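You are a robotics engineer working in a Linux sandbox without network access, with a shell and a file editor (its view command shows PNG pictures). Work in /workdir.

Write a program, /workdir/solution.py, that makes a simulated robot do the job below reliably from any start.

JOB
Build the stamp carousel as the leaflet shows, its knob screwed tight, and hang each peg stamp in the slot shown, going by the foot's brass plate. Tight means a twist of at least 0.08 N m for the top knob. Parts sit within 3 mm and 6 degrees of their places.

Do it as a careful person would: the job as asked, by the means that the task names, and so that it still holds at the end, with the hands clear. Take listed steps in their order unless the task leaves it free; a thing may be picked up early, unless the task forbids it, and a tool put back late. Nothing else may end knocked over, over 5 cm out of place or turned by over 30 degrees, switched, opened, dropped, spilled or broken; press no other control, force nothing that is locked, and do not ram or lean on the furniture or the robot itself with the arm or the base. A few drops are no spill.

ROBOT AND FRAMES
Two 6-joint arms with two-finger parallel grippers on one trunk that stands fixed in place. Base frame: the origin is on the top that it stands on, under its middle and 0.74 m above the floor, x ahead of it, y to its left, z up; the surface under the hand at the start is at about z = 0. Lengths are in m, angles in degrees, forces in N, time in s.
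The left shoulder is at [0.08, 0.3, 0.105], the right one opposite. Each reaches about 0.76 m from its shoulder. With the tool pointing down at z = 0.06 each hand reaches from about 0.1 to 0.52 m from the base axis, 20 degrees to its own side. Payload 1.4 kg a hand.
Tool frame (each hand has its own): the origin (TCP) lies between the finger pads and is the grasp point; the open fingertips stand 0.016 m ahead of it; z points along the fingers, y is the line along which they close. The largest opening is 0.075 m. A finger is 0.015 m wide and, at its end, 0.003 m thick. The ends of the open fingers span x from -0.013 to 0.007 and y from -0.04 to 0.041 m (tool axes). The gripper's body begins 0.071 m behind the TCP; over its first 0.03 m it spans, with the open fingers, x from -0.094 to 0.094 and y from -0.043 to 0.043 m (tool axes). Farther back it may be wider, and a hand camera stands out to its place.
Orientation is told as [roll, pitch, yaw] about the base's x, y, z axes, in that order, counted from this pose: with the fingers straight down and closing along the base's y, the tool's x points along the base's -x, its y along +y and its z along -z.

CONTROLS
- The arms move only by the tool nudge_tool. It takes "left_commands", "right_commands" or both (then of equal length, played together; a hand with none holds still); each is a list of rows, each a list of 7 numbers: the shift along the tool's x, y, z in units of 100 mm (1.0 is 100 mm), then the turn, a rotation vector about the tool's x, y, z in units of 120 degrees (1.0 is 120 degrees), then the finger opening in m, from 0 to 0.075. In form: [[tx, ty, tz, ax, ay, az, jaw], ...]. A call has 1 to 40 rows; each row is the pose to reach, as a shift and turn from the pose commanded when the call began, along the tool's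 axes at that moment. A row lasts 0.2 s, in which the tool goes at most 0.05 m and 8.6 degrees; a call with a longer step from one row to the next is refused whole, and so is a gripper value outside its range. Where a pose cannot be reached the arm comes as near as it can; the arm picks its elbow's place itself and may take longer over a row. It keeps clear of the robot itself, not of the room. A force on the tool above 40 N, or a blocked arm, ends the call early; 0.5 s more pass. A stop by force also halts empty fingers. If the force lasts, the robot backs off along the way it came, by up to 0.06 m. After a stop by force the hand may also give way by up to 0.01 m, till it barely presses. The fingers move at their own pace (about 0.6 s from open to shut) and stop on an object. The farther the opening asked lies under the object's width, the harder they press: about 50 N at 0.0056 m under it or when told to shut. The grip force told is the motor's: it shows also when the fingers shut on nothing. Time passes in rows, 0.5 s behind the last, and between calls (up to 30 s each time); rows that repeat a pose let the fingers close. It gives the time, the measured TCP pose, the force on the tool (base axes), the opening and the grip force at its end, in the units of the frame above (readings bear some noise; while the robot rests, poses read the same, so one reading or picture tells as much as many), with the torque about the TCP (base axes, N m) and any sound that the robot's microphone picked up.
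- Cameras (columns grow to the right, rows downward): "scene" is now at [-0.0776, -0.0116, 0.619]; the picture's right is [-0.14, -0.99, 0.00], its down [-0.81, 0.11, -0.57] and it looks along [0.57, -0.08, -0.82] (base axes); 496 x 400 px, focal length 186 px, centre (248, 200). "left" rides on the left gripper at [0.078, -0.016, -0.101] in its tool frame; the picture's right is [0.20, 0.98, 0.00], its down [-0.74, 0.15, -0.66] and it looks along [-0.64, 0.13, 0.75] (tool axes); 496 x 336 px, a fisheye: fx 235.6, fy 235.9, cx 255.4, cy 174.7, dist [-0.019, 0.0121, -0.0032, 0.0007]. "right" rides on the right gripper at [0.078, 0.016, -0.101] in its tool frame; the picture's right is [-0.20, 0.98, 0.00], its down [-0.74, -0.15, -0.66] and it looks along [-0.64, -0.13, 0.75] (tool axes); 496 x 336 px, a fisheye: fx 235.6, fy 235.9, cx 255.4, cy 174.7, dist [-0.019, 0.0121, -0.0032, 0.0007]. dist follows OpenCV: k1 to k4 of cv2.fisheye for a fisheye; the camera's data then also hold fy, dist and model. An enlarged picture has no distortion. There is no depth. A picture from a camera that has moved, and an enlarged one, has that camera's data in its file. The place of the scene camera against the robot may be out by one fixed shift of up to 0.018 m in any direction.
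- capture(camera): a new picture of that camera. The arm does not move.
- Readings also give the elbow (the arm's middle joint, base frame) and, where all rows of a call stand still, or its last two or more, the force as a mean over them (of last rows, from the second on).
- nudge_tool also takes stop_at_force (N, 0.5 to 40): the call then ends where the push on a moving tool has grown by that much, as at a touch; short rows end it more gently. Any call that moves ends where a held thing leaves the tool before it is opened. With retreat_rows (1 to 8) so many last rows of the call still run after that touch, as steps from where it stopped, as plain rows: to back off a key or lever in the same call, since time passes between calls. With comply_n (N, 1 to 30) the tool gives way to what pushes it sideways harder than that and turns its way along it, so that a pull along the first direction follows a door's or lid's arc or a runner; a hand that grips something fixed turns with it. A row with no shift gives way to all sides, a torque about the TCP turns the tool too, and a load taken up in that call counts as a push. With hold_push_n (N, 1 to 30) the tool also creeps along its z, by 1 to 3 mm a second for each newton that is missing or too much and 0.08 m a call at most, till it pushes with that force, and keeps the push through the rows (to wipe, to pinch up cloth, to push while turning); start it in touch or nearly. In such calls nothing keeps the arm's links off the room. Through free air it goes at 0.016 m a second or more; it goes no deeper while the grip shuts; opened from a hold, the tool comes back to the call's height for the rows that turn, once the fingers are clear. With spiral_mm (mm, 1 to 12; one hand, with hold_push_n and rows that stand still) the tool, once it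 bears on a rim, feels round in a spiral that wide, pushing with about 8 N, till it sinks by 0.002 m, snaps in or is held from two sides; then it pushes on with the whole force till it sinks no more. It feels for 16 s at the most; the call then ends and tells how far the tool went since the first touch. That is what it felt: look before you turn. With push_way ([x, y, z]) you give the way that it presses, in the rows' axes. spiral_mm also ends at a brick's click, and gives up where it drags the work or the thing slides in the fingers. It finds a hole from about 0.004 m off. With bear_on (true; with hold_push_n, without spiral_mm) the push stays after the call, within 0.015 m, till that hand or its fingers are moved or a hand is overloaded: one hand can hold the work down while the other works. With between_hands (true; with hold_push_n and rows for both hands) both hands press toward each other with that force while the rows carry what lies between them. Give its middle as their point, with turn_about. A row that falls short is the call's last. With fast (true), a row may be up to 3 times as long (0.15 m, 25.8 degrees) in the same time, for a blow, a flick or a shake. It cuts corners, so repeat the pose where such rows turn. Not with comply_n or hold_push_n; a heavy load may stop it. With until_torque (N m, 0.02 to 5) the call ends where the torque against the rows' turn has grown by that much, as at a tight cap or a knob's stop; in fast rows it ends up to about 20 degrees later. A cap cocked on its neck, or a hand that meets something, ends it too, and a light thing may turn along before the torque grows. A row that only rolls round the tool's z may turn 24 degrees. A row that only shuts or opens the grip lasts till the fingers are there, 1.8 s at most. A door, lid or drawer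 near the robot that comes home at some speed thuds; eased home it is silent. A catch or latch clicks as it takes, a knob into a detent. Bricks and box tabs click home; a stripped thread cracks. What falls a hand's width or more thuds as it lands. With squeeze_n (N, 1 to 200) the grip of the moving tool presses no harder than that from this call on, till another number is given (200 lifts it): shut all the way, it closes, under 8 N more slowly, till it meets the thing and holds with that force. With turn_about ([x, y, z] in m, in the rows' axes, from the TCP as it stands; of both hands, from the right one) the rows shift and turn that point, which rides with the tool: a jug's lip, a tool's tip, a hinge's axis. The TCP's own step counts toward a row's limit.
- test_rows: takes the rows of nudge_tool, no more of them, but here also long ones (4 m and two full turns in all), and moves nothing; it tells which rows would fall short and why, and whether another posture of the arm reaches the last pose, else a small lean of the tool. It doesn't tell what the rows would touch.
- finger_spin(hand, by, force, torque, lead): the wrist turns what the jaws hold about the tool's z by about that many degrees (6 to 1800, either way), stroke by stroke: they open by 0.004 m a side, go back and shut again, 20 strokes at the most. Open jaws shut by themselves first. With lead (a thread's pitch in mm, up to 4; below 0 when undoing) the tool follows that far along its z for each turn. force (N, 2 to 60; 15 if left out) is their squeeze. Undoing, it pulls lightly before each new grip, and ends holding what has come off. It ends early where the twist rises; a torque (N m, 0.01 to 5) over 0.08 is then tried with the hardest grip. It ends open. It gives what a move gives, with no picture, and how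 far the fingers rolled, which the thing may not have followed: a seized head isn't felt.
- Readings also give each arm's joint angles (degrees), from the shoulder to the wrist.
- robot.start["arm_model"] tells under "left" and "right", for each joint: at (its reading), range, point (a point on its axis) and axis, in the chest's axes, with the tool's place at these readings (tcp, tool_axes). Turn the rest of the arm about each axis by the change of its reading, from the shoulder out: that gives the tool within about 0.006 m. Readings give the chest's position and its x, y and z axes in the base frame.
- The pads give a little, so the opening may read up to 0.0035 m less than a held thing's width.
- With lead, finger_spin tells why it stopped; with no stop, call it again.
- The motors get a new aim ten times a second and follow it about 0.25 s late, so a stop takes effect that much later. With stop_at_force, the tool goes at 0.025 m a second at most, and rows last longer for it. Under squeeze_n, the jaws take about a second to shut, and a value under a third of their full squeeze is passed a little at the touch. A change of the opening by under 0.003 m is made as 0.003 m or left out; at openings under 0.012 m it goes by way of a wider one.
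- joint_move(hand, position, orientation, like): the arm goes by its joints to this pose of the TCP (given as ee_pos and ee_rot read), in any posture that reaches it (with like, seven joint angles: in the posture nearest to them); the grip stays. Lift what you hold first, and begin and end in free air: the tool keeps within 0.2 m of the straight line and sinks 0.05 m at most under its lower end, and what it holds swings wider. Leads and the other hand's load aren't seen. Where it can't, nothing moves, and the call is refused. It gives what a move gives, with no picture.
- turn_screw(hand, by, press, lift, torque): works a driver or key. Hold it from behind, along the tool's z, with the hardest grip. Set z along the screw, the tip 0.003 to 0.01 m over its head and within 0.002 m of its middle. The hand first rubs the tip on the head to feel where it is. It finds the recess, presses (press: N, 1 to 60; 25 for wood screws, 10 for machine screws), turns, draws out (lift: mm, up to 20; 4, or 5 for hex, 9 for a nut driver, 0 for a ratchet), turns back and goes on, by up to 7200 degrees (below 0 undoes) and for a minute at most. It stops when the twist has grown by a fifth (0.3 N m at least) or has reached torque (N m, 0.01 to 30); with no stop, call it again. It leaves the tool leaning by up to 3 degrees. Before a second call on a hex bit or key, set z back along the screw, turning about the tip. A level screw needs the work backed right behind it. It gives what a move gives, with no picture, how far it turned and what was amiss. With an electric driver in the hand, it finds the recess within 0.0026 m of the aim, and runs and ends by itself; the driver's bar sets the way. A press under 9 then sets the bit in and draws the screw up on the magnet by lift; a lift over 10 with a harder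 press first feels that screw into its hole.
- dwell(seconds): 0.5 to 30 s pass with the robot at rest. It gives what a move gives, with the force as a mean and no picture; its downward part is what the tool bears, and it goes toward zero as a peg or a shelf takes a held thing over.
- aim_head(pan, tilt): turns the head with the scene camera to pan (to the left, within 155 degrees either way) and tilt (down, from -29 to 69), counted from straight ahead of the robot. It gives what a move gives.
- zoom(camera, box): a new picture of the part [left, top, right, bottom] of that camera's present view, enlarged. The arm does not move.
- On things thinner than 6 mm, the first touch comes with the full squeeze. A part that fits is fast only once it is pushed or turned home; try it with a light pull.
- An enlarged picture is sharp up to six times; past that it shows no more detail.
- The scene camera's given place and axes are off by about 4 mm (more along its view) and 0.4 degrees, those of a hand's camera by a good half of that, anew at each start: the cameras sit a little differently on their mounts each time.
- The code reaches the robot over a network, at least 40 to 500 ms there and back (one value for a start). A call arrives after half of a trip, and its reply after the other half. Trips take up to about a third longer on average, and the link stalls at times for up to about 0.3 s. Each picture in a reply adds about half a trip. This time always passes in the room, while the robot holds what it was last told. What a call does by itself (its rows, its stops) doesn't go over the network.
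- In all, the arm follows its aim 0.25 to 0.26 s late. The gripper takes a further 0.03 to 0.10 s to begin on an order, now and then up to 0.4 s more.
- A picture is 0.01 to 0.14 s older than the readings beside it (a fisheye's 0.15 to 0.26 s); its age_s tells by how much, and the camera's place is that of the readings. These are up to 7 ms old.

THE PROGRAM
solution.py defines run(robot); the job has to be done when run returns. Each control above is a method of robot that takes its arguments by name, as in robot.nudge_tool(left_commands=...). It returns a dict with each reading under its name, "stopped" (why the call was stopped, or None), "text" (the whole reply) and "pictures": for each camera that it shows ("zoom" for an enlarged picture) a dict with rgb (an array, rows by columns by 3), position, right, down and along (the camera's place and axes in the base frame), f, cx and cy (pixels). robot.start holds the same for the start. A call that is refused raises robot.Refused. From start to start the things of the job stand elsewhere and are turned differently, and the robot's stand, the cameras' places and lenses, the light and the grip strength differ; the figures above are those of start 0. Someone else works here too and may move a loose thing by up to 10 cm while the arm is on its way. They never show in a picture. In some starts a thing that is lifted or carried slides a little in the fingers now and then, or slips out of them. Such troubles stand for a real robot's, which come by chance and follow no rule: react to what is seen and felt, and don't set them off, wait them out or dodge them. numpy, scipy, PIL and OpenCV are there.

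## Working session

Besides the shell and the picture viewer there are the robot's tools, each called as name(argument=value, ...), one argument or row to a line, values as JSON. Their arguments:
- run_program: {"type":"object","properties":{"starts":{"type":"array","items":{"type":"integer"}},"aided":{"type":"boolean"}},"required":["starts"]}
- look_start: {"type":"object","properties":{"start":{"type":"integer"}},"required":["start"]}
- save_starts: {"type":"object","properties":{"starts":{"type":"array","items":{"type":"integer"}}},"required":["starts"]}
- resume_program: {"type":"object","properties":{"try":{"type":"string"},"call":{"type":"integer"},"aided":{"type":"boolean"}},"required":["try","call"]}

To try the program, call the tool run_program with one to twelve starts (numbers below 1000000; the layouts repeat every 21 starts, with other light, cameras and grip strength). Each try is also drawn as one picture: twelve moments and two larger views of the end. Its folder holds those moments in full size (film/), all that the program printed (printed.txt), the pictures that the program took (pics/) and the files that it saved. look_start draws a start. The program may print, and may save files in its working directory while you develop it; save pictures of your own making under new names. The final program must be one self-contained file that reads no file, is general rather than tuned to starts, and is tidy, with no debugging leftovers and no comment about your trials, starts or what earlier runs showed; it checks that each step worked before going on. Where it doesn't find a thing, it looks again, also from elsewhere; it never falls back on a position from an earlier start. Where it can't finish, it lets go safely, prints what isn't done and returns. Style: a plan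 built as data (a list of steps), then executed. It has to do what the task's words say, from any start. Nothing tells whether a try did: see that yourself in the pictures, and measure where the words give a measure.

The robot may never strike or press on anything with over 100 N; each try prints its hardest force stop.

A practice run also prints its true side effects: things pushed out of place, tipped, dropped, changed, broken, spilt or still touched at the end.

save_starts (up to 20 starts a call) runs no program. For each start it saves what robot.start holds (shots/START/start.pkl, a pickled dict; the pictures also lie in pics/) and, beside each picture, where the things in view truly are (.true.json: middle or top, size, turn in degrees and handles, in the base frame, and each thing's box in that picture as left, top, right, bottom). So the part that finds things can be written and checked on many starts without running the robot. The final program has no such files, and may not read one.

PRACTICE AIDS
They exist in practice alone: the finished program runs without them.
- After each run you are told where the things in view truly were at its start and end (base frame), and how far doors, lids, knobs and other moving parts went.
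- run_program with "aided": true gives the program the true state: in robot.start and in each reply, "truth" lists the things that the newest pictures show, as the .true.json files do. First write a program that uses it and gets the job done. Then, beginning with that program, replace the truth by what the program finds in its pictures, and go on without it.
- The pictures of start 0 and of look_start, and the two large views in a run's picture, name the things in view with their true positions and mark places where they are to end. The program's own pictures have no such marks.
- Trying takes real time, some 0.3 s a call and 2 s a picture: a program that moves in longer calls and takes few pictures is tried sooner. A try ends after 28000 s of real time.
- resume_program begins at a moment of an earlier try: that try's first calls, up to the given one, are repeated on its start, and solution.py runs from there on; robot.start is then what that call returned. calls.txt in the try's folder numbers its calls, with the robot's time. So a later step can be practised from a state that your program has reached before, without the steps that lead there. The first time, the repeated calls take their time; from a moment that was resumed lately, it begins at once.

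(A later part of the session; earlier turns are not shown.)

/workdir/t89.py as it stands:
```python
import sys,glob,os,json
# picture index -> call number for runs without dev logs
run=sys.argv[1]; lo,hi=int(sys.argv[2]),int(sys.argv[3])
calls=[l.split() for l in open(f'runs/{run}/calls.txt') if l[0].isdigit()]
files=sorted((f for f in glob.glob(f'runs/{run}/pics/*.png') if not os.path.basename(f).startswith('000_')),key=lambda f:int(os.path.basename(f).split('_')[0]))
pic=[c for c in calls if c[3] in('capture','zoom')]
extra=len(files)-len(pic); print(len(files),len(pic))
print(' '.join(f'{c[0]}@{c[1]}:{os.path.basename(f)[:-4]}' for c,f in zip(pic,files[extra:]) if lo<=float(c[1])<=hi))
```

View /workdir/o.png

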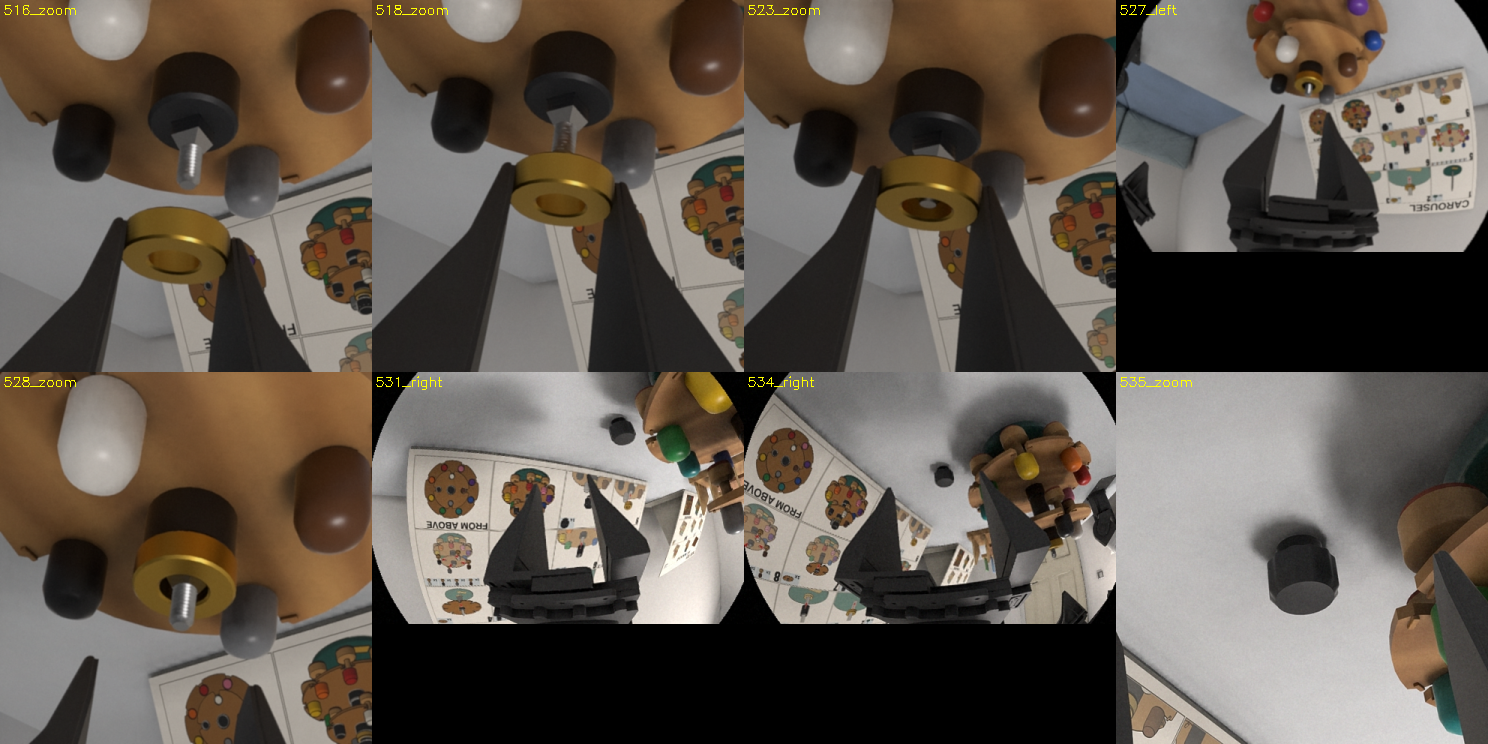

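View /workdir/o2.png

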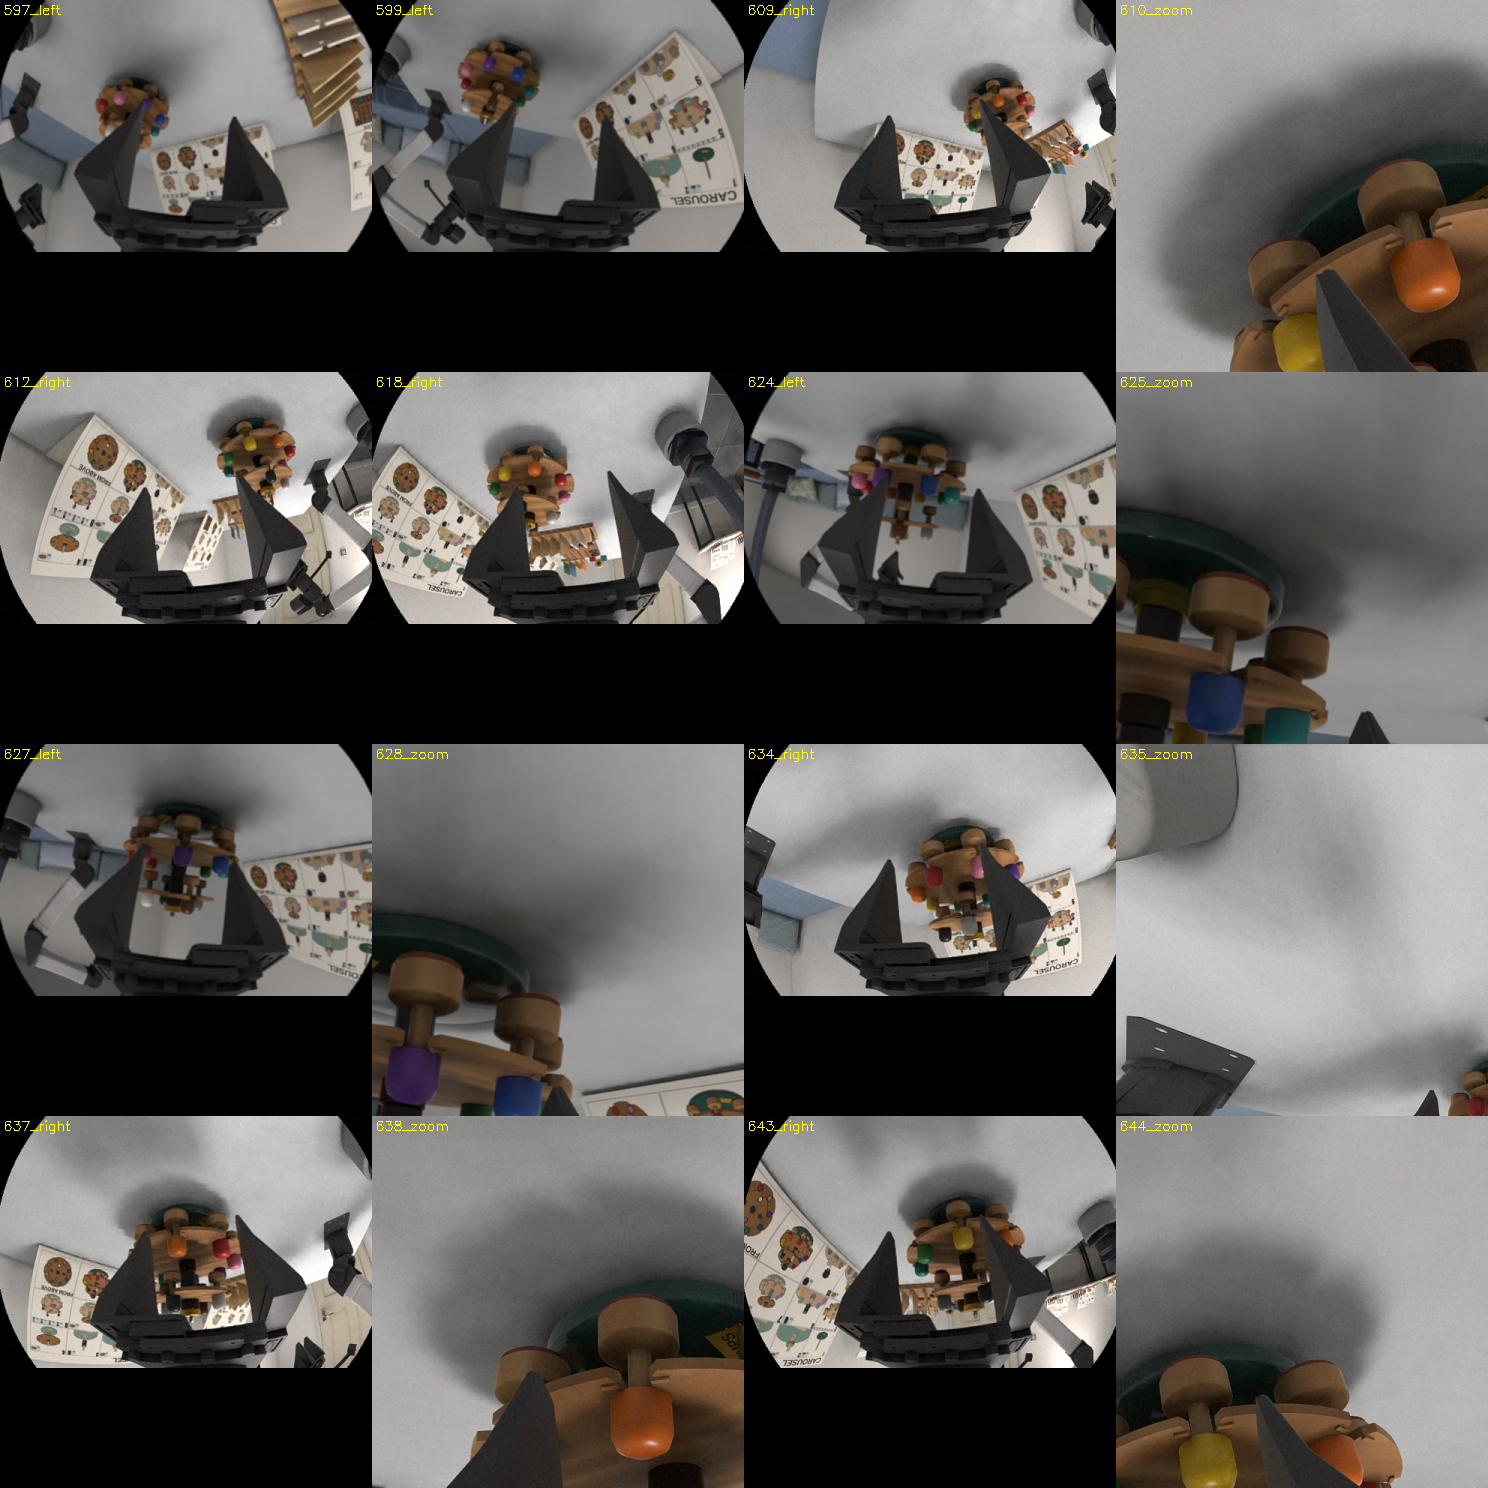

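```bash
cd /workdir; python3 build.py dev.py
cat src/g_world.py src/d_match.py
```

```text
# ---------------------------------------------------------------- what the robot believes

SCENE_DOUBT = [10 * MM] * 3 + [0.4 * DEG] * 3


class Trouble(Exception):
    """Something is not as the step expects it."""


def caught(pose):
    """Whether a loose part at this pose is caught at the spindle's top."""
    return bool(pose.p[2] > DIM['foot']['z1'] * MM)


def table_doubt(part, pose, shift, turn):
    return [shift, shift, *(vec(1.5, 6, 6) * caught(pose)), turn if part.keyed or abs(pose.axis[2]) < 0.5 else 0]


class Part:
    """A part rests on its parent: the table (None), another part, or the arm that holds it."""

    def __init__(self, name):
        self.name, self.kind, self.shape = name, kind_of(name), shape_of(name)
        self.parent, self.rest, self.pivot, self.last_place = None, None, 0.0, None
        self.middle = max(piece.points[:, 2].max() for piece in self.shape) / 2
        self.keyed, self.reversible = name in ('foot', 'lwheel', 'swheel'), self.kind in ('collar', 'sleeve')

    @property
    def known(self):
        return self.rest is not None and (not isinstance(self.parent, Part) or self.parent.known)

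    @property
    def loose(self):
        return self.known and self.parent is None

    @property
    def perched(self):
        """It has come to rest on a disc or on the carousel, not on the table."""
        return self.loose and min(self.rest(piece.points)[:, 2].min() for piece in self.shape) > 2 * MM

    @property
    def held(self):
        return self.known and isinstance(self.parent, Arm)

    @property
    def mounted(self):
        return self.rest is not None and isinstance(self.parent, Part)

    @property
    def slack(self):
        """How far a touch may move the part on its parent."""
        if self.parent is None:
            return self.doubt(*table_doubt(self, self.rest, 2, 2))
        if self.held:
            return self.doubt(3, 0.3, 3, 1.5, 7, 1.5)
        if self.parent.name == 'foot' and not self.keyed:
            return self.doubt(0.1, 0.1, 0.6, 0.1, 0.1, 0)
        return self.doubt(1, 1, 0.4, 1, 1, 2 * self.keyed)

    def doubt(self, *sigma):
        """The covariance of a shift (mm) and a turn (degrees) about the point at which the part is held or hangs."""
        mix = np.diag(np.repeat([MM, DEG], 3) * sigma)
        mix[:3, 3:] = skew(self.rest.axis * self.pivot) @ mix[3:, 3:]
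        return mix @ mix.T


class Sighting:
    """A picture, made ready for fitting."""

    def __init__(self, camera, view, white):
        self.camera, self.view = camera, view
        self.image = cv2.GaussianBlur((view.rgb / white).astype(np.float32), (0, 0), 0.6)


def table_colour(view):
    """The table's colour in a picture: the lighter of the untinted pixels where the table should be."""
    grid = table_grid(((0.12, 0.52), (-0.3, 0.3)), 4 * MM).reshape(-1, 3)
    X = view.stated.inverse()(grid)
    uv = view.project(X)
    colours = sample(view.rgb.astype(np.float32), uv[view.shows(uv) & (X[:, 2] > 0)])
    tint = colours / colours.mean(1, keepdims=True).clip(1)
    colours = colours[np.linalg.norm(tint - np.median(tint, 0), axis=1) < 0.1]
    light = colours.mean(1)
    return np.median(colours[(light >= np.percentile(light, 45)) & (light <= np.percentile(light, 90))], 0)


class World:
    """The robot's controls and cameras, and one joint estimate of cameras, arms and parts."""

    def __init__(self, robot):
        self.robot, self.belief = robot, Belief()
        self.belief.reset('scene', SCENE_DOUBT)
        self.arms = {name: Arm(name, self.belief, robot.start) for name in ('left', 'right')}
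        self.parts = {name: Part(name) for name in PART_NAMES}
        for name in PART_NAMES:
            self.belief.reset(name, np.zeros(6))
        self.foot = self.parts['foot']
        self.white, self.full_view, self.clutter, self.fence = {}, {}, [], fence_around([(0.5, 0.3), (0.5, -0.3)])
        self.bound_for = {}

    def call(self, control, **arguments):
        try:
            reply = getattr(self.robot, control)(**arguments)
        except self.robot.Refused as refusal:
            raise Trouble(f'{control} was refused: {refusal}') from None
        if 'left_ee_pos' in reply:
            for arm in self.arms.values():
                arm.read(reply)
        return reply

    # -- poses

    def frames(self, x):
        """Pose and slopes of the table (None), both tools and every known part."""
        frames = {None: (Pose(), np.zeros((6, len(x))))}
        frames.update({arm: arm.tool(x) for arm in self.arms.values()})
        for part in self.parts.values():
            if part.known:
                frames[part] = carried(frames[part.parent], part.rest, x, self.belief.at[part.name])
        return frames

    def pose(self, thing):
        if thing and not thing.known:
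            raise Trouble(f'{thing.name} is not found')
        return self.frames(self.belief.x)[thing][0]

    def local(self, part):
        """A part's pose on its parent."""
        return part.rest.nudged(self.belief.x[self.belief.at[part.name]])

    def put(self, part, parent, rest, sigma, pivot=0.0):
        """Notes that a part rests on a parent, within this shift (mm) and turn (degrees) about its pivot."""
        part.parent, part.rest, part.pivot = parent, rest, pivot
        self.belief.reset(part.name, part.doubt(*sigma))

    def lay(self, part, pose, shift, turn):
        """Notes that a part rests on the table."""
        self.put(part, None, pose, table_doubt(part, pose, shift, turn), part.middle)

    def unsettle(self, part, *sigma):
        """Notes that a part may have moved on its parent by this shift (mm) and turn (degrees)."""
        self.belief.loosen(part.name, part.doubt(*sigma))

    def lose(self, part):
        """Notes that a part is not where it was thought to be."""
        part.last_place = self.pose(part).p
        self.forget(part)

    def forget(self, part):
        part.parent, part.rest = None, None

    @contextmanager
    def supposing(self):
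        """Within it parts may be put elsewhere; afterwards all is as before."""
        x, P = self.belief.x.copy(), self.belief.P.copy()
        places = {part: (part.parent, part.rest, part.pivot) for part in self.parts.values()}
        try:
            yield
        finally:
            self.belief.x, self.belief.P = x, P
            for part, place in places.items():
                part.parent, part.rest, part.pivot = place

    def unknown(self):
        return [part for part in self.parts.values() if part.rest is None]

    def camera(self, name, view, x):
        if name == 'scene':
            return carried((Pose(), np.zeros((6, len(x)))), view.stated, x, self.belief.at['scene'])
        arm = self.arms[name]
        return carried(arm.tool(x), Pose(arm.mount.p, arm.reading.R.T @ view.stated.R), x, self.belief.at[name + ' eye'])

    def bodies(self, camera, x):
        frames = self.frames(x)
        bodies = {part.name: (part.shape, *frames[part]) for part in self.parts.values() if part.known}
        for arm in self.arms.values():
            bodies.update(arm.bodies(frames[arm], own_camera=arm.name == camera))
        return bodies

    # -- pictures

    def sighting(self, camera, view):
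        if camera not in self.white:
            self.white[camera] = table_colour(view)
        return Sighting(camera, view, self.white[camera])

    def capture(self, camera):
        self.full_view[camera] = View(self.call('capture', camera=camera)['pictures'][camera])
        return self.sighting(camera, self.full_view[camera])

    def enlarge(self, camera, low, high):
        return self.call('zoom', camera=camera, box=[float(v) for v in (*low, *high)])['pictures']['zoom']

    def zoom(self, camera, point, width):
        """An enlarged picture that shows about this width around a point."""
        view = self.full_view[camera]
        if camera == 'scene':
            place = self.camera(camera, view, self.belief.x)[0]
        else:
            arm = self.arms[camera]
            place = arm.pose @ arm.mount.nudged(self.belief.x[self.belief.at[camera + ' eye']])
        X = place.inverse()(point)
        half = np.clip(width * view.f[0] / norm(X), 83, 300) / 2 * vec(1, view.height / view.width if camera == 'scene' else 1)
        centre = np.clip(view.project(X), half, vec(view.width, view.height) - half)
        return self.sighting(camera, View(self.enlarge(camera, centre - half, centre + half)))

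    def panorama(self):
        """The whole work area in six enlarged pictures of the scene camera, joined."""
        view = self.full_view['scene']
        size = vec(view.width, view.height) * view.f[0] / 1080
        corner = view.project(view.stated.inverse()(vec(0.29, 0, 0))) - size * [1.5, 1]
        tiles = [[self.enlarge('scene', corner + size * [i, j], corner + size * [i + 1, j + 1]) for i in range(3)]
                 for j in range(2)]
        joined = np.vstack([np.hstack([tile['rgb'] for tile in row]) for row in tiles])
        return self.sighting('scene', View(dict(tiles[0][0], rgb=joined)))

    def fit(self, sighting, names, P=None, aligned=False):
        return fit_picture(self.belief.x, self.belief.P if P is None else P, sighting.view, sighting.image,
                           lambda x: self.camera(sighting.camera, sighting.view, x), lambda x: self.bodies(sighting.camera, x),
                           names, aligned)

    def fit_alone(self, sighting, part):
        """How well a part suits a picture if nothing else may move, and its best pose on its parent. Learns nothing."""
        at, alone = self.belief.at[part.name], np.zeros_like(self.belief.P)
        alone[at, at] = self.belief.P[at, at]
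        x, _, tallies = self.fit(sighting, [part.name], alone)
        return tallies.get(part.name, Tally()), part.rest.nudged(x[at])

    def measure(self, sighting, names=None, aligned=False):
        """Learns from a picture. Returns {name: True or False} for the bodies that it confirms or refutes."""
        names = names or [part.name for part in self.parts.values() if part.known]
        x, P, tallies = self.fit(sighting, names, aligned=aligned)
        poor = [name for name, tally in tallies.items() if tally.share < 0.6]
        if poor:
            good, nudged = [name for name in tallies if name not in poor], {}
            for name in poor:
                if name in self.parts and tallies[name].count > 10:
                    slack = {name: self.parts[name].slack}
                    loosened = self.belief.loosened({**nudged, **slack})
                    tally = self.fit(sighting, good + [name], loosened, aligned)[2].get(name, Tally())
                    if tally.share > max(0.7, tallies[name].share + 0.15) and tally.found > 10:
                        good, nudged, tallies[name] = good + [name], {**nudged, **slack}, tally
            trusted = [name for name in tallies if tallies[name].share > 0.5]
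            x, P, _ = self.fit(sighting, trusted, self.belief.loosened(nudged), aligned)
        self.belief.x, self.belief.P = x, P
        return {name: bool(tally.share > 0.5) for name, tally in tallies.items()
                if tally.share > 0.5 and tally.found > 5 or tally.share < 0.35 and tally.against > max(6, 0.45 * tally.count)}
# ---------------------------------------------------------------- colours and edges

# Colours as shares of the table's colour in the same camera.
COLOUR = dict(foot=(0.33, 0.54, 0.49), brass=(0.82, 0.64, 0.27), wood=(0.80, 0.58, 0.38), steel=(0.7, 0.7, 0.7),
              hole=(0.1, 0.1, 0.1), black=(0.22, 0.22, 0.23), finger=(0.27, 0.27, 0.27), hub=(0.22, 0.21, 0.21),
              red=(0.87, 0.26, 0.24), orange=(0.99, 0.50, 0.21), yellow=(1.0, 0.80, 0.22), green=(0.27, 0.62, 0.32),
              teal=(0.21, 0.61, 0.60), blue=(0.25, 0.38, 0.75), purple=(0.49, 0.31, 0.68), pink=(0.98, 0.58, 0.69),
              white=(1.13, 1.10, 1.05), lit=(1.13, 1.10, 1.05), grey=(0.6, 0.6, 0.61), brown=(0.44, 0.29, 0.20),
              rubber=(0.56, 0.28, 0.24))
BRIGHTNESS = dict(hole=(0.0, 1.0), black=(0.0, 0.36), hub=(0.0, 0.4), finger=(0.0, 0.42), steel=(0.25, 1.6), white=(0.33, 2.0),
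                  lit=(0.85, 2.0), grey=(0.36, 0.75), wood=(0.27, 1.1), brown=(0.15, 0.42), rubber=(0.12, 0.6))
GLOSSY = LARGE + ('brown', 'foot', 'brass')


def likeness(rgb, material):
    """0 to 1: how well these colours (shares of the table's) suit the material, in light or shade."""
    light = rgb.mean(-1)
    r, g, b = COLOUR[material]
    mean = (r + g + b) / 3
    low, high = BRIGHTNESS.get(material, (0.5 * mean, 1.7 * mean))
    cost = (np.maximum(low - light, 0) ** 2 + np.maximum(light - high, 0) ** 2) / 0.07 ** 2
    if material == 'hole':
        return np.exp(-0.5 * cost)
    scale = 1 / (light + 0.15)
    u, v = (rgb[..., 0] - rgb[..., 1]) * scale, (rgb[..., 2] - rgb[..., 1]) * scale
    tint = vec(r - g, b - g) / mean
    strength = norm(tint)
    if strength < 0.1:
        return np.exp(-0.5 * (cost + (u * u + v * v) / (0.16 if material == 'hub' else 0.07) ** 2))
    along = (u * tint[0] + v * tint[1]) / strength
    across = (u * tint[1] - v * tint[0]) / strength
    due = strength * light * scale
    off = np.maximum(np.maximum((0.35 if material == 'foot' else 0.8) * due - along, along - 1.3 * due), 0)
    return np.exp(-0.5 * (cost + (off ** 2 + across ** 2) / (0.04 + 0.04 * strength) ** 2))


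def contrast(a, b):
    """Difference of two colours, in which tint counts more than shading."""
    d = a - b
    grey = d.mean(-1)
    return np.sqrt(grey ** 2 + 2.5 * np.sum((d - grey[..., None]) ** 2, -1))


def edge_merit(inside, outside, material, core=None, least=0.03):
    """0 to 1: how well two colours suit an edge of this material. Gloss hides the colour at a rim, but not at its `core`."""
    step = contrast(inside, outside) / (0.25 + 0.5 * (inside.mean(-1) + outside.mean(-1)))
    suits = likeness(inside, material) if core is None else np.maximum(likeness(inside, material), 0.7 * likeness(core, material))
    merit = step ** 2 / (step ** 2 + 0.08 ** 2) * (least + (1 - least) * suits)
    if material == 'hole':
        return merit * (inside.mean(-1) < outside.mean(-1))
    if material == 'white':
        return merit * np.where(inside.mean(-1) > outside.mean(-1), 1.0, 0.4)
    return merit if material in ('steel', 'grey') else merit * (1 - 0.75 * likeness(outside, material))


def edge_candidates(image, uv, normal, material, reach, depth, keep=3):
    """Offsets along each normal at which an edge of the material may lie, and their merits."""
    steps = np.arange(-reach - 3, reach + 4)
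    line = uv[:, None] + steps[:, None] * normal[:, None]
    side = 1.2 * normal[:, None, ::-1] * [1, -1]
    profile = (sample(image, line) + sample(image, line + side) + sample(image, line - side)) / 3
    slope = contrast(profile[:, 2:], profile[:, :-2])[:, 1:-1]
    left, middle, right = slope[:, :-2], slope[:, 1:-1], slope[:, 2:]
    core = sample(image, line[:, 3:-3] - (depth[:, None] * normal)[:, None]) if material in GLOSSY else None
    merit = edge_merit((profile[:, :-6] + profile[:, 1:-5]) / 2, (profile[:, 6:] + profile[:, 5:-1]) / 2, material, core,
                       0.25 if reach <= 6 else 0.03)
    strongest = cv2.dilate(slope.astype(np.float32), np.ones((1, 9), np.uint8))[:, 1:-1]
    merit *= ((middle >= left) & (middle > right)) * (middle / np.maximum(strongest, 1e-6))
    offset = steps[3:-3] + 0.5 * (right - left) / np.maximum(2 * middle - left - right, 1e-6)
    best = np.argsort(-merit, 1)[:, :keep]
    merit = np.take_along_axis(merit, best, 1)
    return np.where(merit > 0, np.take_along_axis(offset, best, 1), 0.0), merit
```

run_program(
  starts=[73,77,78,79,81,82,83,84],
)

```text
start 73: the program ran to its end; ended at 3484 s after 1090 calls; force stops 0; side effects: none; picture: runs/040_start73/film.png
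truly, at the start (base frame, m): carousel foot middle [0.316, 0.014, 0.073], turned -82.0 degrees; brass collar middle [0.471, 0.193, 0.004], turned -172.0 degrees; spindle sleeve middle [0.394, 0.187, 0.018], turned -172.0 degrees; large slotted wheel middle [0.418, -0.178, 0.009], turned -86.0 degrees; spindle sleeve middle [0.346, 0.189, 0.018], turned -179.0 degrees; small slotted wheel middle [0.169, -0.058, 0.009], turned -108.0 degrees; brass collar middle [0.423, 0.237, 0.004], turned -153.0 degrees; large red peg stamp middle [0.154, 0.118, 0.027], turned 177.0 degrees; large orange peg stamp middle [0.336, 0.234, 0.027], turned -174.0 degrees; large yellow peg stamp middle [0.173, 0.215, 0.027], turned -163.0 degrees; large green peg stamp middle [0.358, 0.13, 0.027], turned 149.0 degrees; large teal peg stamp middle [0.252, 0.115, 0.027], turned -156.0 degrees; large blue peg stamp middle [0.198, 0.057, 0.027], turned -172.0 degrees; large purple peg stamp middle [0.227, 0.251, 0.027], turned 162.0 degrees; large pink peg stamp middle [0.237, 0.171, 0.027], turned -145.0 degrees; small white peg stamp middle [0.266, -0.216, 0.024], turned 168.0 degrees
truly, at the end (base frame, m): carousel foot middle [0.316, 0.014, 0.073], turned -82.0 degrees; spindle sleeve middle [0.316, 0.013, 0.092], turned 156.0 degrees; large slotted wheel middle [0.316, 0.014, 0.065], turned -82.0 degrees; small slotted wheel middle [0.316, 0.014, 0.119], turned -82.0 degrees; brass collar middle [0.653, 0.41, 0.013], turned -121.0 degrees; large red peg stamp middle [0.261, -0.02, 0.053], turned 128.0 degrees; large orange peg stamp middle [0.301, -0.05, 0.053], turned 121.0 degrees; large yellow peg stamp middle [0.35, -0.042, 0.053], turned 146.0 degrees; large green peg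 stamp middle [0.38, -0.002, 0.053], turned 175.0 degrees; large teal peg stamp middle [0.372, 0.048, 0.053], turned -101.0 degrees; large blue peg stamp middle [0.332, 0.077, 0.053], turned 144.0 degrees; large purple peg stamp middle [0.283, 0.07, 0.053], turned 93.0 degrees; large pink peg stamp middle [0.253, 0.03, 0.053], turned -130.0 degrees; small white peg stamp middle [0.279, 0.008, 0.11], turned 167.0 degrees; small black peg stamp middle [0.32, -0.023, 0.11], turned -106.0 degrees; small grey peg stamp middle [0.353, 0.019, 0.11], turned -150.0 degrees
making room: knob is not under the hand
the small brown stamp: brown has slipped out of the fingers
the small brown stamp: brown has slipped out of the fingers
the small brown stamp: there is no clear way
the upper collar: collar1 has slipped out of the fingers
the upper collar: a part is not found
the upper collar: a part is not found
the upper collar: a part is not found
the upper collar: a part is not found
the upper collar: a part is not found
the upper collar: a part is not found
the upper collar: a part is not found
the upper collar: a part is not found
the upper collar: a part is not found
the upper collar: a part is not found
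the upper collar: a part is not found
Not done: the upper collar, the knob

start 77: the program ran to its end; ended at 2458 s after 1107 calls; force stops 0; side effects: none; picture: runs/040_start77/film.png
truly, at the start (base frame, m): carousel foot middle [0.335, 0.033, 0.073], turned -99.0 degrees; brass collar middle [0.497, 0.277, 0.004], turned -175.0 degrees; spindle sleeve middle [0.504, 0.073, 0.018], turned -168.0 degrees; large slotted wheel middle [0.424, -0.253, 0.009], turned -89.0 degrees; spindle sleeve middle [0.461, 0.06, 0.018], turned -143.0 degrees; small slotted wheel middle [0.159, 0.002, 0.009], turned -51.0 degrees; brass collar middle [0.49, 0.224, 0.004], turned 176.0 degrees; large red peg stamp middle [0.224, 0.125, 0.027], turned 178.0 degrees; large orange peg stamp middle [0.397, 0.211, 0.027], turned 153.0 degrees; large yellow peg stamp middle [0.173, 0.28, 0.027], turned -170.0 degrees; large green peg stamp middle [0.342, 0.134, 0.027], turned -147.0 degrees; large teal peg stamp middle [0.275, 0.143, 0.027], turned -160.0 degrees; large blue peg stamp middle [0.34, 0.225, 0.027], turned 145.0 degrees; large purple peg stamp middle [0.261, 0.228, 0.027], turned -178.0 degrees; large pink peg stamp middle [0.294, 0.296, 0.027], turned -150.0 degrees; small white peg stamp middle [0.388, -0.139, 0.024], turned -157.0 degrees
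truly, at the end (base frame, m): carousel foot middle [0.335, 0.033, 0.073], turned -99.0 degrees; brass collar middle [0.334, 0.032, 0.132], turned 136.0 degrees; large slotted wheel middle [0.334, 0.033, 0.065], turned -9.0 degrees; small slotted wheel middle [0.334, 0.033, 0.119], turned -9.0 degrees; large red peg stamp middle [0.271, 0.016, 0.053], turned 122.0 degrees; large orange peg stamp middle [0.301, -0.023, 0.053], turned 61.0 degrees; large yellow peg stamp middle [0.349, -0.031, 0.053], turned -124.0 degrees; large green peg stamp middle [0.391, -0.001, 0.053], turned -79.0 degrees; large teal peg stamp middle [0.398, 0.048, 0.053], turned -146.0 degrees; large blue peg stamp middle [0.369, 0.088, 0.053], turned -177.0 degrees; large purple peg stamp middle [0.319, 0.096, 0.053], turned 116.0 degrees; large pink peg stamp middle [0.278, 0.066, 0.053], turned 97.0 degrees; small white peg stamp middle [0.298, 0.038, 0.109], turned 178.0 degrees; small black peg stamp middle [0.328, -0.004, 0.109], turned -95.0 degrees; small grey peg stamp middle [0.371, 0.026, 0.109], turned -172.0 degrees; small brown peg stamp middle [0.34, 0.07, 0.109], turned 177.0 degrees
the large yellow stamp: yellow has slipped out of the fingers
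the large yellow stamp: yellow is not under the hand
the large yellow stamp: a part is not found
the large yellow stamp: yellow is not under the hand
the large yellow stamp: yellow is not under the hand
the large yellow stamp: yellow is not under the hand
the large yellow stamp: yellow is not under the hand
the large yellow stamp: a part is not found
the large yellow stamp: a part is not found
the large yellow stamp: a part is not found
the large yellow stamp: a part is not found
the large yellow stamp: a part is not found
the large yellow stamp: a part is not found
the large yellow stamp: a part is not found
the large yellow stamp: yellow has slipped out of the fingers
the large yellow stamp: yellow was hard to reach
The carousel is built.

start 78: the program ran to its end; ended at 1081 s after 603 calls; force stops 0; side effects: none; picture: runs/040_start78/film.png
truly, at the start (base frame, m): carousel foot middle [0.337, 0.031, 0.073], turned -75.0 degrees; brass collar middle [0.497, 0.271, 0.004], turned -141.0 degrees; spindle sleeve middle [0.435, 0.173, 0.018], turned 160.0 degrees; large slotted wheel middle [0.423, -0.218, 0.009], turned -86.0 degrees; spindle sleeve middle [0.468, 0.03, 0.018], turned 143.0 degrees; small slotted wheel middle [0.147, -0.015, 0.009], turned -125.0 degrees; brass collar middle [0.402, 0.268, 0.004], turned -161.0 degrees; large red peg stamp middle [0.204, 0.129, 0.027], turned 161.0 degrees; large orange peg stamp middle [0.38, 0.216, 0.027], turned 155.0 degrees; large yellow peg stamp middle [0.188, 0.232, 0.027], turned 164.0 degrees; large green peg stamp middle [0.346, 0.134, 0.027], turned 174.0 degrees; large teal peg stamp middle [0.279, 0.143, 0.027], turned 174.0 degrees; large blue peg stamp middle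 [0.329, 0.229, 0.027], turned 180.0 degrees; large purple peg stamp middle [0.136, 0.203, 0.027], turned 152.0 degrees; large pink peg stamp middle [0.257, 0.283, 0.027], turned 159.0 degrees; small white peg stamp middle [0.155, -0.166, 0.024], turned 172.0 degrees
truly, at the end (base frame, m): carousel foot middle [0.337, 0.031, 0.073], turned -75.0 degrees; brass collar middle [0.338, 0.03, 0.132], turned -165.0 degrees; large slotted wheel middle [0.338, 0.03, 0.065], turned -75.0 degrees; small slotted wheel middle [0.337, 0.03, 0.119], turned -165.0 degrees; large red peg stamp middle [0.286, -0.009, 0.053], turned 126.0 degrees; large orange peg stamp middle [0.329, -0.034, 0.053], turned 98.0 degrees; large yellow peg stamp middle [0.378, -0.021, 0.053], turned 110.0 degrees; large green peg stamp middle [0.403, 0.022, 0.053], turned -95.0 degrees; large blue peg stamp middle [0.346, 0.095, 0.053], turned 101.0 degrees; large purple peg stamp middle [0.298, 0.082, 0.053], turned 120.0 degrees; large pink peg stamp middle [0.273, 0.039, 0.053], turned 143.0 degrees; small white peg stamp middle [0.302, 0.02, 0.109], turned 177.0 degrees; small black peg stamp middle [0.347, -0.006, 0.109], turned -126.0 degrees; small grey peg stamp middle [0.374, 0.039, 0.109], turned -90.0 degrees; small brown peg stamp middle [0.328, 0.066, 0.109], turned 147.0 degrees; top knob middle [0.337, 0.031, 0.148], turned -160.0 degrees
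the large wheel: lwheel is not under the hand
The carousel is built.

start 79: the program ran to its end; ended at 970 s after 587 calls; force stops 0; side effects: none; picture: runs/040_start79/film.png
truly, at the start (base frame, m): carousel foot middle [0.328, 0.027, 0.073], turned -84.0 degrees; brass collar middle [0.518, 0.264, 0.004], turned -169.0 degrees; spindle sleeve middle [0.354, 0.193, 0.018], turned -179.0 degrees; large slotted wheel middle [0.419, -0.179, 0.009], turned -86.0 degrees; spindle sleeve middle [0.498, -0.01, 0.018], turned 155.0 degrees; small slotted wheel middle [0.199, -0.114, 0.009], turned -83.0 degrees; brass collar middle [0.492, 0.122, 0.004], turned -170.0 degrees; large red peg stamp middle [0.248, 0.193, 0.027], turned -154.0 degrees; large orange peg stamp middle [0.419, 0.209, 0.027], turned -160.0 degrees; large yellow peg stamp middle [0.364, 0.241, 0.027], turned -164.0 degrees; large green peg stamp middle [0.442, 0.03, 0.027], turned 174.0 degrees; large teal peg stamp middle [0.295, 0.13, 0.027], turned 149.0 degrees; large blue peg stamp middle [0.368, 0.123, 0.027], turned 158.0 degrees; large purple peg stamp middle [0.261, 0.26, 0.027], turned -144.0 degrees; large pink peg stamp middle [0.194, 0.252, 0.027], turned -173.0 degrees; small white peg stamp middle [0.265, -0.204, 0.024], turned 165.0 degrees
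truly, at the end (base frame, m): carousel foot middle [0.328, 0.027, 0.073], turned -84.0 degrees; brass collar middle [0.328, 0.027, 0.132], turned 146.0 degrees; large slotted wheel middle [0.328, 0.026, 0.065], turned -84.0 degrees; small slotted wheel middle [0.328, 0.027, 0.119], turned -84.0 degrees; large red peg stamp middle [0.27, -0.004, 0.053], turned -114.0 degrees; large orange peg stamp middle [0.309, -0.036, 0.053], turned 133.0 degrees; large yellow peg stamp middle [0.359, -0.031, 0.053], turned 153.0 degrees; large green peg stamp middle [0.39, 0.008, 0.053], turned -93.0 degrees; large teal peg stamp middle [0.385, 0.058, 0.053], turned -104.0 degrees; large blue peg stamp middle [0.346, 0.089, 0.053], turned 172.0 degrees; large purple peg stamp middle [0.297, 0.084, 0.053], turned 145.0 degrees; large pink peg stamp middle [0.265, 0.046, 0.053], turned 160.0 degrees; small white peg stamp middle [0.29, 0.023, 0.109], turned 161.0 degrees; small black peg stamp middle [0.332, -0.011, 0.109], turned -50.0 degrees; small grey peg stamp middle [0.365, 0.031, 0.109], turned -116.0 degrees; small brown peg stamp middle [0.323, 0.064, 0.109], turned -158.0 degrees
The carousel is built.

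start 81: the program ran to its end; ended at 1150 s after 659 calls; force stops 0; side effects: none; picture: runs/040_start81/film.png
truly, at the start (base frame, m): carousel foot middle [0.313, 0.013, 0.073], turned -85.0 degrees; brass collar middle [0.397, 0.287, 0.004], turned 174.0 degrees; spindle sleeve middle [0.431, 0.19, 0.018], turned 171.0 degrees; large slotted wheel middle [0.417, -0.216, 0.009], turned -100.0 degrees; spindle sleeve middle [0.484, 0.068, 0.018], turned 149.0 degrees; small slotted wheel middle [0.153, -0.064, 0.009], turned -109.0 degrees; brass collar middle [0.483, 0.166, 0.004], turned -161.0 degrees; large red peg stamp middle [0.164, 0.092, 0.027], turned -151.0 degrees; large orange peg stamp middle [0.377, 0.219, 0.027], turned -179.0 degrees; large yellow peg stamp middle [0.189, 0.291, 0.027], turned 168.0 degrees; large green peg stamp middle [0.331, 0.119, 0.027], turned 161.0 degrees; large teal peg stamp middle [0.179, 0.039, 0.027], turned -161.0 degrees; large blue peg stamp middle [0.265, 0.13, 0.027], turned 164.0 degrees; large purple peg stamp middle [0.214, 0.211, 0.027], turned 148.0 degrees; large pink peg stamp middle [0.468, 0.249, 0.027], turned 154.0 degrees; small white peg stamp middle [0.287, -0.235, 0.024], turned 170.0 degrees
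truly, at the end (base frame, m): carousel foot middle [0.313, 0.013, 0.073], turned -86.0 degrees; brass collar middle [0.312, 0.013, 0.132], turned 129.0 degrees; large slotted wheel middle [0.312, 0.013, 0.065], turned -84.0 degrees; small slotted wheel middle [0.312, 0.013, 0.119], turned -86.0 degrees; large red peg stamp middle [0.255, -0.018, 0.053], turned 156.0 degrees; large orange peg stamp middle [0.293, -0.049, 0.053], turned 125.0 degrees; large yellow peg stamp middle [0.344, -0.044, 0.053], turned 45.0 degrees; large green peg stamp middle [0.375, -0.005, 0.053], turned -112.0 degrees; large teal peg stamp middle [0.37, 0.043, 0.053], turned -103.0 degrees; large blue peg stamp middle [0.331, 0.076, 0.053], turned 106.0 degrees; large purple peg stamp middle [0.282, 0.071, 0.053], turned 86.0 degrees; large pink peg stamp middle [0.25, 0.033, 0.053], turned 146.0 degrees; small white peg stamp middle [0.274, 0.011, 0.109], turned 155.0 degrees; small black peg stamp middle [0.314, -0.024, 0.109], turned -86.0 degrees; small grey peg stamp middle [0.349, 0.016, 0.109], turned -93.0 degrees; small brown peg stamp middle [0.309, 0.05, 0.109], turned -170.0 degrees
the large orange stamp: orange not found in its place
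the large orange stamp: orange has slipped out of the fingers
the small wheel: swheel has slipped out of the fingers
the upper collar: collar2 has slipped out of the fingers
The carousel is built.

start 82: the program ran to its end; ended at 1016 s after 586 calls; force stops 0; side effects: none; picture: runs/040_start82/film.png
truly, at the start (base frame, m): carousel foot middle [0.345, 0.029, 0.073], turned -99.0 degrees; brass collar middle [0.511, 0.271, 0.004], turned 177.0 degrees; spindle sleeve middle [0.301, 0.21, 0.018], turned 158.0 degrees; large slotted wheel middle [0.417, -0.196, 0.009], turned -88.0 degrees; spindle sleeve middle [0.37, 0.192, 0.018], turned -168.0 degrees; small slotted wheel middle [0.144, -0.059, 0.009], turned -100.0 degrees; brass collar middle [0.409, 0.271, 0.004], turned 165.0 degrees; large red peg stamp middle [0.202, 0.114, 0.027], turned -180.0 degrees; large orange peg stamp middle [0.354, 0.24, 0.027], turned 168.0 degrees; large yellow peg stamp middle [0.139, 0.272, 0.027], turned 160.0 degrees; large green peg stamp middle [0.345, 0.127, 0.027], turned -170.0 degrees; large teal peg stamp middle [0.227, 0.063, 0.027], turned -153.0 degrees; large blue peg stamp middle [0.245, 0.178, 0.027], turned -176.0 degrees; large purple peg stamp middle [0.189, 0.198, 0.027], turned 159.0 degrees; large pink peg stamp middle [0.305, 0.282, 0.027], turned -169.0 degrees; small white peg stamp middle [0.27, -0.137, 0.024], turned 166.0 degrees
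truly, at the end (base frame, m): carousel foot middle [0.345, 0.03, 0.073], turned -100.0 degrees; brass collar middle [0.345, 0.029, 0.132], turned 127.0 degrees; large slotted wheel middle [0.345, 0.03, 0.065], turned -100.0 degrees; small slotted wheel middle [0.345, 0.03, 0.119], turned -100.0 degrees; large red peg stamp middle [0.281, 0.015, 0.053], turned 122.0 degrees; large orange peg stamp middle [0.311, -0.026, 0.053], turned 76.0 degrees; large yellow peg stamp middle [0.359, -0.034, 0.053], turned -18.0 degrees; large green peg stamp middle [0.401, -0.005, 0.053], turned -103.0 degrees; large teal peg stamp middle [0.409, 0.044, 0.053], turned -120.0 degrees; large blue peg stamp middle [0.38, 0.085, 0.053], turned 102.0 degrees; large purple peg stamp middle [0.33, 0.093, 0.053], turned 93.0 degrees; large pink peg stamp middle [0.29, 0.065, 0.053], turned 148.0 degrees; small white peg stamp middle [0.308, 0.037, 0.109], turned -144.0 degrees; small black peg stamp middle [0.337, -0.007, 0.109], turned -100.0 degrees; small grey peg stamp middle [0.382, 0.024, 0.109], turned -109.0 degrees; small brown peg stamp middle [0.352, 0.067, 0.109], turned -105.0 degrees
the small wheel: swheel not found in its place
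The carousel is built.

start 83: the program ran to its end; ended at 1060 s after 621 calls; force stops 0; side effects: none; picture: runs/040_start83/film.png
truly, at the start (base frame, m): carousel foot middle [0.333, 0.019, 0.073], turned -100.0 degrees; brass collar middle [0.467, 0.236, 0.004], turned 173.0 degrees; spindle sleeve middle [0.397, 0.2, 0.018], turned 163.0 degrees; large slotted wheel middle [0.436, -0.226, 0.009], turned -88.0 degrees; spindle sleeve middle [0.445, 0.054, 0.018], turned -144.0 degrees; small slotted wheel middle [0.15, -0.064, 0.009], turned -71.0 degrees; brass collar middle [0.463, 0.189, 0.004], turned 171.0 degrees; large red peg stamp middle [0.229, 0.077, 0.027], turned 147.0 degrees; large orange peg stamp middle [0.407, 0.276, 0.027], turned 170.0 degrees; large yellow peg stamp middle [0.227, 0.295, 0.027], turned -167.0 degrees; large green peg stamp middle [0.351, 0.127, 0.027], turned 156.0 degrees; large teal peg stamp middle [0.234, 0.151, 0.027], turned -150.0 degrees; large blue peg stamp middle [0.316, 0.182, 0.027], turned 149.0 degrees; large purple peg stamp middle [0.297, 0.233, 0.027], turned 173.0 degrees; large pink peg stamp middle [0.244, 0.207, 0.027], turned -158.0 degrees; small white peg stamp middle [0.295, -0.191, 0.024], turned -161.0 degrees
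truly, at the end (base frame, m): carousel foot middle [0.333, 0.021, 0.073], turned -101.0 degrees; brass collar middle [0.333, 0.021, 0.132], turned 120.0 degrees; large slotted wheel middle [0.333, 0.021, 0.065], turned -99.0 degrees; small slotted wheel middle [0.333, 0.021, 0.119], turned -102.0 degrees; large red peg stamp middle [0.27, 0.006, 0.053], turned 100.0 degrees; large orange peg stamp middle [0.3, -0.035, 0.053], turned 67.0 degrees; large yellow peg stamp middle [0.348, -0.043, 0.053], turned 55.0 degrees; large green peg stamp middle [0.389, -0.013, 0.053], turned -135.0 degrees; large teal peg stamp middle [0.397, 0.035, 0.053], turned -126.0 degrees; large blue peg stamp middle [0.367, 0.076, 0.053], turned 144.0 degrees; large purple peg stamp middle [0.318, 0.084, 0.053], turned 117.0 degrees; large pink peg stamp middle [0.278, 0.055, 0.053], turned -179.0 degrees; small white peg stamp middle [0.297, 0.028, 0.109], turned 178.0 degrees; small black peg stamp middle [0.325, -0.016, 0.109], turned -110.0 degrees; small grey peg stamp middle [0.37, 0.013, 0.109], turned -30.0 degrees; small brown peg stamp middle [0.341, 0.057, 0.109], turned 118.0 degrees
the large blue stamp: blue not found in its place
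the large blue stamp: blue not found in its place
The carousel is built.

start 84: the program ran to its end; ended at 1060 s after 571 calls; force stops 0; side effects: none; picture: runs/040_start84/film.png
truly, at the start (base frame, m): carousel foot middle [0.327, 0.029, 0.073], turned -89.0 degrees; brass collar middle [0.494, 0.284, 0.004], turned -178.0 degrees; spindle sleeve middle [0.445, 0.148, 0.018], turned -152.0 degrees; large slotted wheel middle [0.417, -0.214, 0.009], turned -84.0 degrees; spindle sleeve middle [0.414, 0.102, 0.018], turned 164.0 degrees; small slotted wheel middle [0.175, -0.101, 0.009], turned -64.0 degrees; brass collar middle [0.399, 0.263, 0.004], turned -164.0 degrees; large red peg stamp middle [0.181, 0.091, 0.027], turned -163.0 degrees; large orange peg stamp middle [0.335, 0.23, 0.027], turned -166.0 degrees; large yellow peg stamp middle [0.191, 0.216, 0.027], turned -179.0 degrees; large green peg stamp middle [0.34, 0.122, 0.027], turned -167.0 degrees; large teal peg stamp middle [0.273, 0.153, 0.027], turned -179.0 degrees; large blue peg stamp middle [0.352, 0.177, 0.027], turned 171.0 degrees; large purple peg stamp middle [0.275, 0.259, 0.027], turned 169.0 degrees; large pink peg stamp middle [0.33, 0.279, 0.027], turned 178.0 degrees; small white peg stamp middle [0.286, -0.186, 0.024], turned 172.0 degrees
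truly, at the end (base frame, m): carousel foot middle [0.327, 0.029, 0.073], turned -89.0 degrees; brass collar middle [0.328, 0.029, 0.132], turned 64.0 degrees; large slotted wheel middle [0.327, 0.029, 0.065], turned -88.0 degrees; small slotted wheel middle [0.327, 0.029, 0.119], turned 1.0 degrees; large red peg stamp middle [0.268, 0.002, 0.053], turned 152.0 degrees; large orange peg stamp middle [0.304, -0.032, 0.053], turned 113.0 degrees; large yellow peg stamp middle [0.354, -0.031, 0.053], turned 125.0 degrees; large green peg stamp middle [0.388, 0.005, 0.053], turned -147.0 degrees; large teal peg stamp middle [0.387, 0.056, 0.053], turned -114.0 degrees; large blue peg stamp middle [0.351, 0.089, 0.053], turned 90.0 degrees; large purple peg stamp middle [0.301, 0.088, 0.053], turned 104.0 degrees; large pink peg stamp middle [0.267, 0.052, 0.053], turned 158.0 degrees; small white peg stamp middle [0.289, 0.028, 0.109], turned 165.0 degrees; small black peg stamp middle [0.327, -0.008, 0.109], turned -128.0 degrees; small grey peg stamp middle [0.364, 0.029, 0.109], turned -133.0 degrees; small brown peg stamp middle [0.326, 0.066, 0.109], turned -159.0 degrees
The carousel is built.
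```

```bash
cd /workdir
grep -n "PRINT\|=====\|^find" runs/040_start77/dev.txt | grep -i "yellow" | cut -c1-200 | head -70; cat slips.py | head -30
```

```text
3:find scene zoom foot:0.90 lwheel:1.00 swheel:1.00 red:0.99 orange:1.00 yellow:1.00 green:1.00 teal:0.98 blue:1.00 purple:1.00 pink:1.00 brown:1.00 black:0.99 grey:1.00 white:0.91 collar1:1.00 collar
279:===== yellow left tilt 22 spin 20 cost 9.4/3.2 at [175.1 277.8   0. ] out [0. 0. 0.]
288:PRINT the large yellow stamp: yellow has slipped out of the fingers
293:find scene zoom yellow:0.66
296:find left  yellow:0.78@[470.3 260.3  15.5][ 1.   0.2 -0.1]
300:find left zoom yellow:0.51
301:PRINT the large yellow stamp: yellow is not under the hand
304:find scene zoom yellow:0.68
307:find left  yellow:0.62
308:find left zoom yellow:0.58
311:find left  yellow:0.33
314:find left  yellow:0.11
317:find left  yellow:0.00
320:find left  yellow:0.00
324:find right  yellow:0.00
327:find right  yellow:0.45
330:find right  yellow:0.00
333:find right  yellow:0.05
336:find right  yellow:0.00
340:find left  yellow:0.00
343:find left  yellow:0.00
346:find left  yellow:0.00
349:find left  yellow:0.49
350:find left zoom yellow:0.22
354:find right  yellow:0.00
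357:find right  yellow:0.00
360:find right  yellow:0.00
363:find right  yellow:0.61
364:find right zoom yellow:0.38
367:find right  yellow:0.59
368:find right zoom yellow:0.28
370:PRINT the large yellow stamp: a part is not found
372:find scene zoom yellow:0.70@[472.1 259.9  15.5][ 1.   0.3 -0.1]
373:===== yellow left tilt 139 spin 0 cost 11.5/7.0 at [472.1 259.9  15.5] out [-4.6 27.6  0. ]
378:PRINT the large yellow stamp: yellow is not under the hand
382:find scene zoom yellow:0.69
385:find left  yellow:0.62
386:find left zoom yellow:0.56
389:find left  yellow:0.50
390:find left zoom yellow:0.50
393:find left  yellow:0.08
396:find left  yellow:0.00
399:find left  yellow:0.00
403:find right  yellow:0.00
406:find right  yellow:0.42
409:find right  yellow:0.00
412:find right  yellow:0.24
415:find right  yellow:0.00
419:find left  yellow:0.00
422:find left  yellow:0.00
425:find left  yellow:0.00
428:find left  yellow:0.46
429:find left zoom yellow:0.21
433:find right  yellow:0.00
436:find right  yellow:0.03
439:find right  yellow:0.00
442:find right  yellow:0.70@[470.3 254.3  15.5][ 1.   0.2 -0.1]
446:find left zoom yellow:0.48
447:PRINT the large yellow stamp: yellow is not under the hand
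450:find scene zoom yellow:0.69
453:find left  yellow:0.74@[470.5 260.   15.5][ 1.   0.2 -0.1]
455:===== yellow left tilt 139 spin 0 cost 13.8/9.3 at [470.5 260.   15.5] out [-4.7 27.6  0. ]
460:PRINT the large yellow stamp: yellow is not under the hand
464:find scene zoom yellow:0.70@[472.3 259.7  15.5][ 1.   0.3 -0.1]
465:===== yellow left tilt 139 spin 0 cost 18.8/14.3 at [472.3 259.7  15.5] out [-4.6 27.6  0. ]
470:PRINT the large yellow stamp: yellow is not under the hand
474:find scene zoom yellow:0.70
477:find left  yellow:0.61
478:find left zoom yellow:0.54
481:find left  yellow:0.36
import glob,re,sys,json,numpy as np,pickle
for d in sorted(sum((glob.glob(f'runs/{a}_start*') for a in sys.argv[1:]),[])):
    L=open(d+'/dev.txt').read().split('\n')
    for i,l in enumerate(L):
        if 'has slipped' in l:
            name=l.split(': ')[1].split()[0]; mv=L[i-1]; at=re.search(r'at=\[(.*?)\]',mv).group(1).split()
            k=max(j for j in range(i) if L[j].startswith('=====')); frm=re.search(r'at \[(.*?)\]',L[k]).group(1).split()
            nm=sum(' move ' in x for x in L[k:i]); ww=[j for j in range(k,i) if ' move ' in L[j] and float(re.search(r'w=([\d.]+)',L[j]).group(1))<28.5]
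            land=next((re.search(name+r':([\d.]+)@\[(.*?)\]\[(.*?)\]',x) for x in L[i:] if x.startswith('find') and re.search(name+r':[\d.]+@',x)),None)
            print(d[5:],name,'from',frm[:2],'move',len(ww),mv.split()[3],'slip at',at,'->',land and (land.group(1),land.group(2).split()[:2],land.group(3).split()[2]))
```

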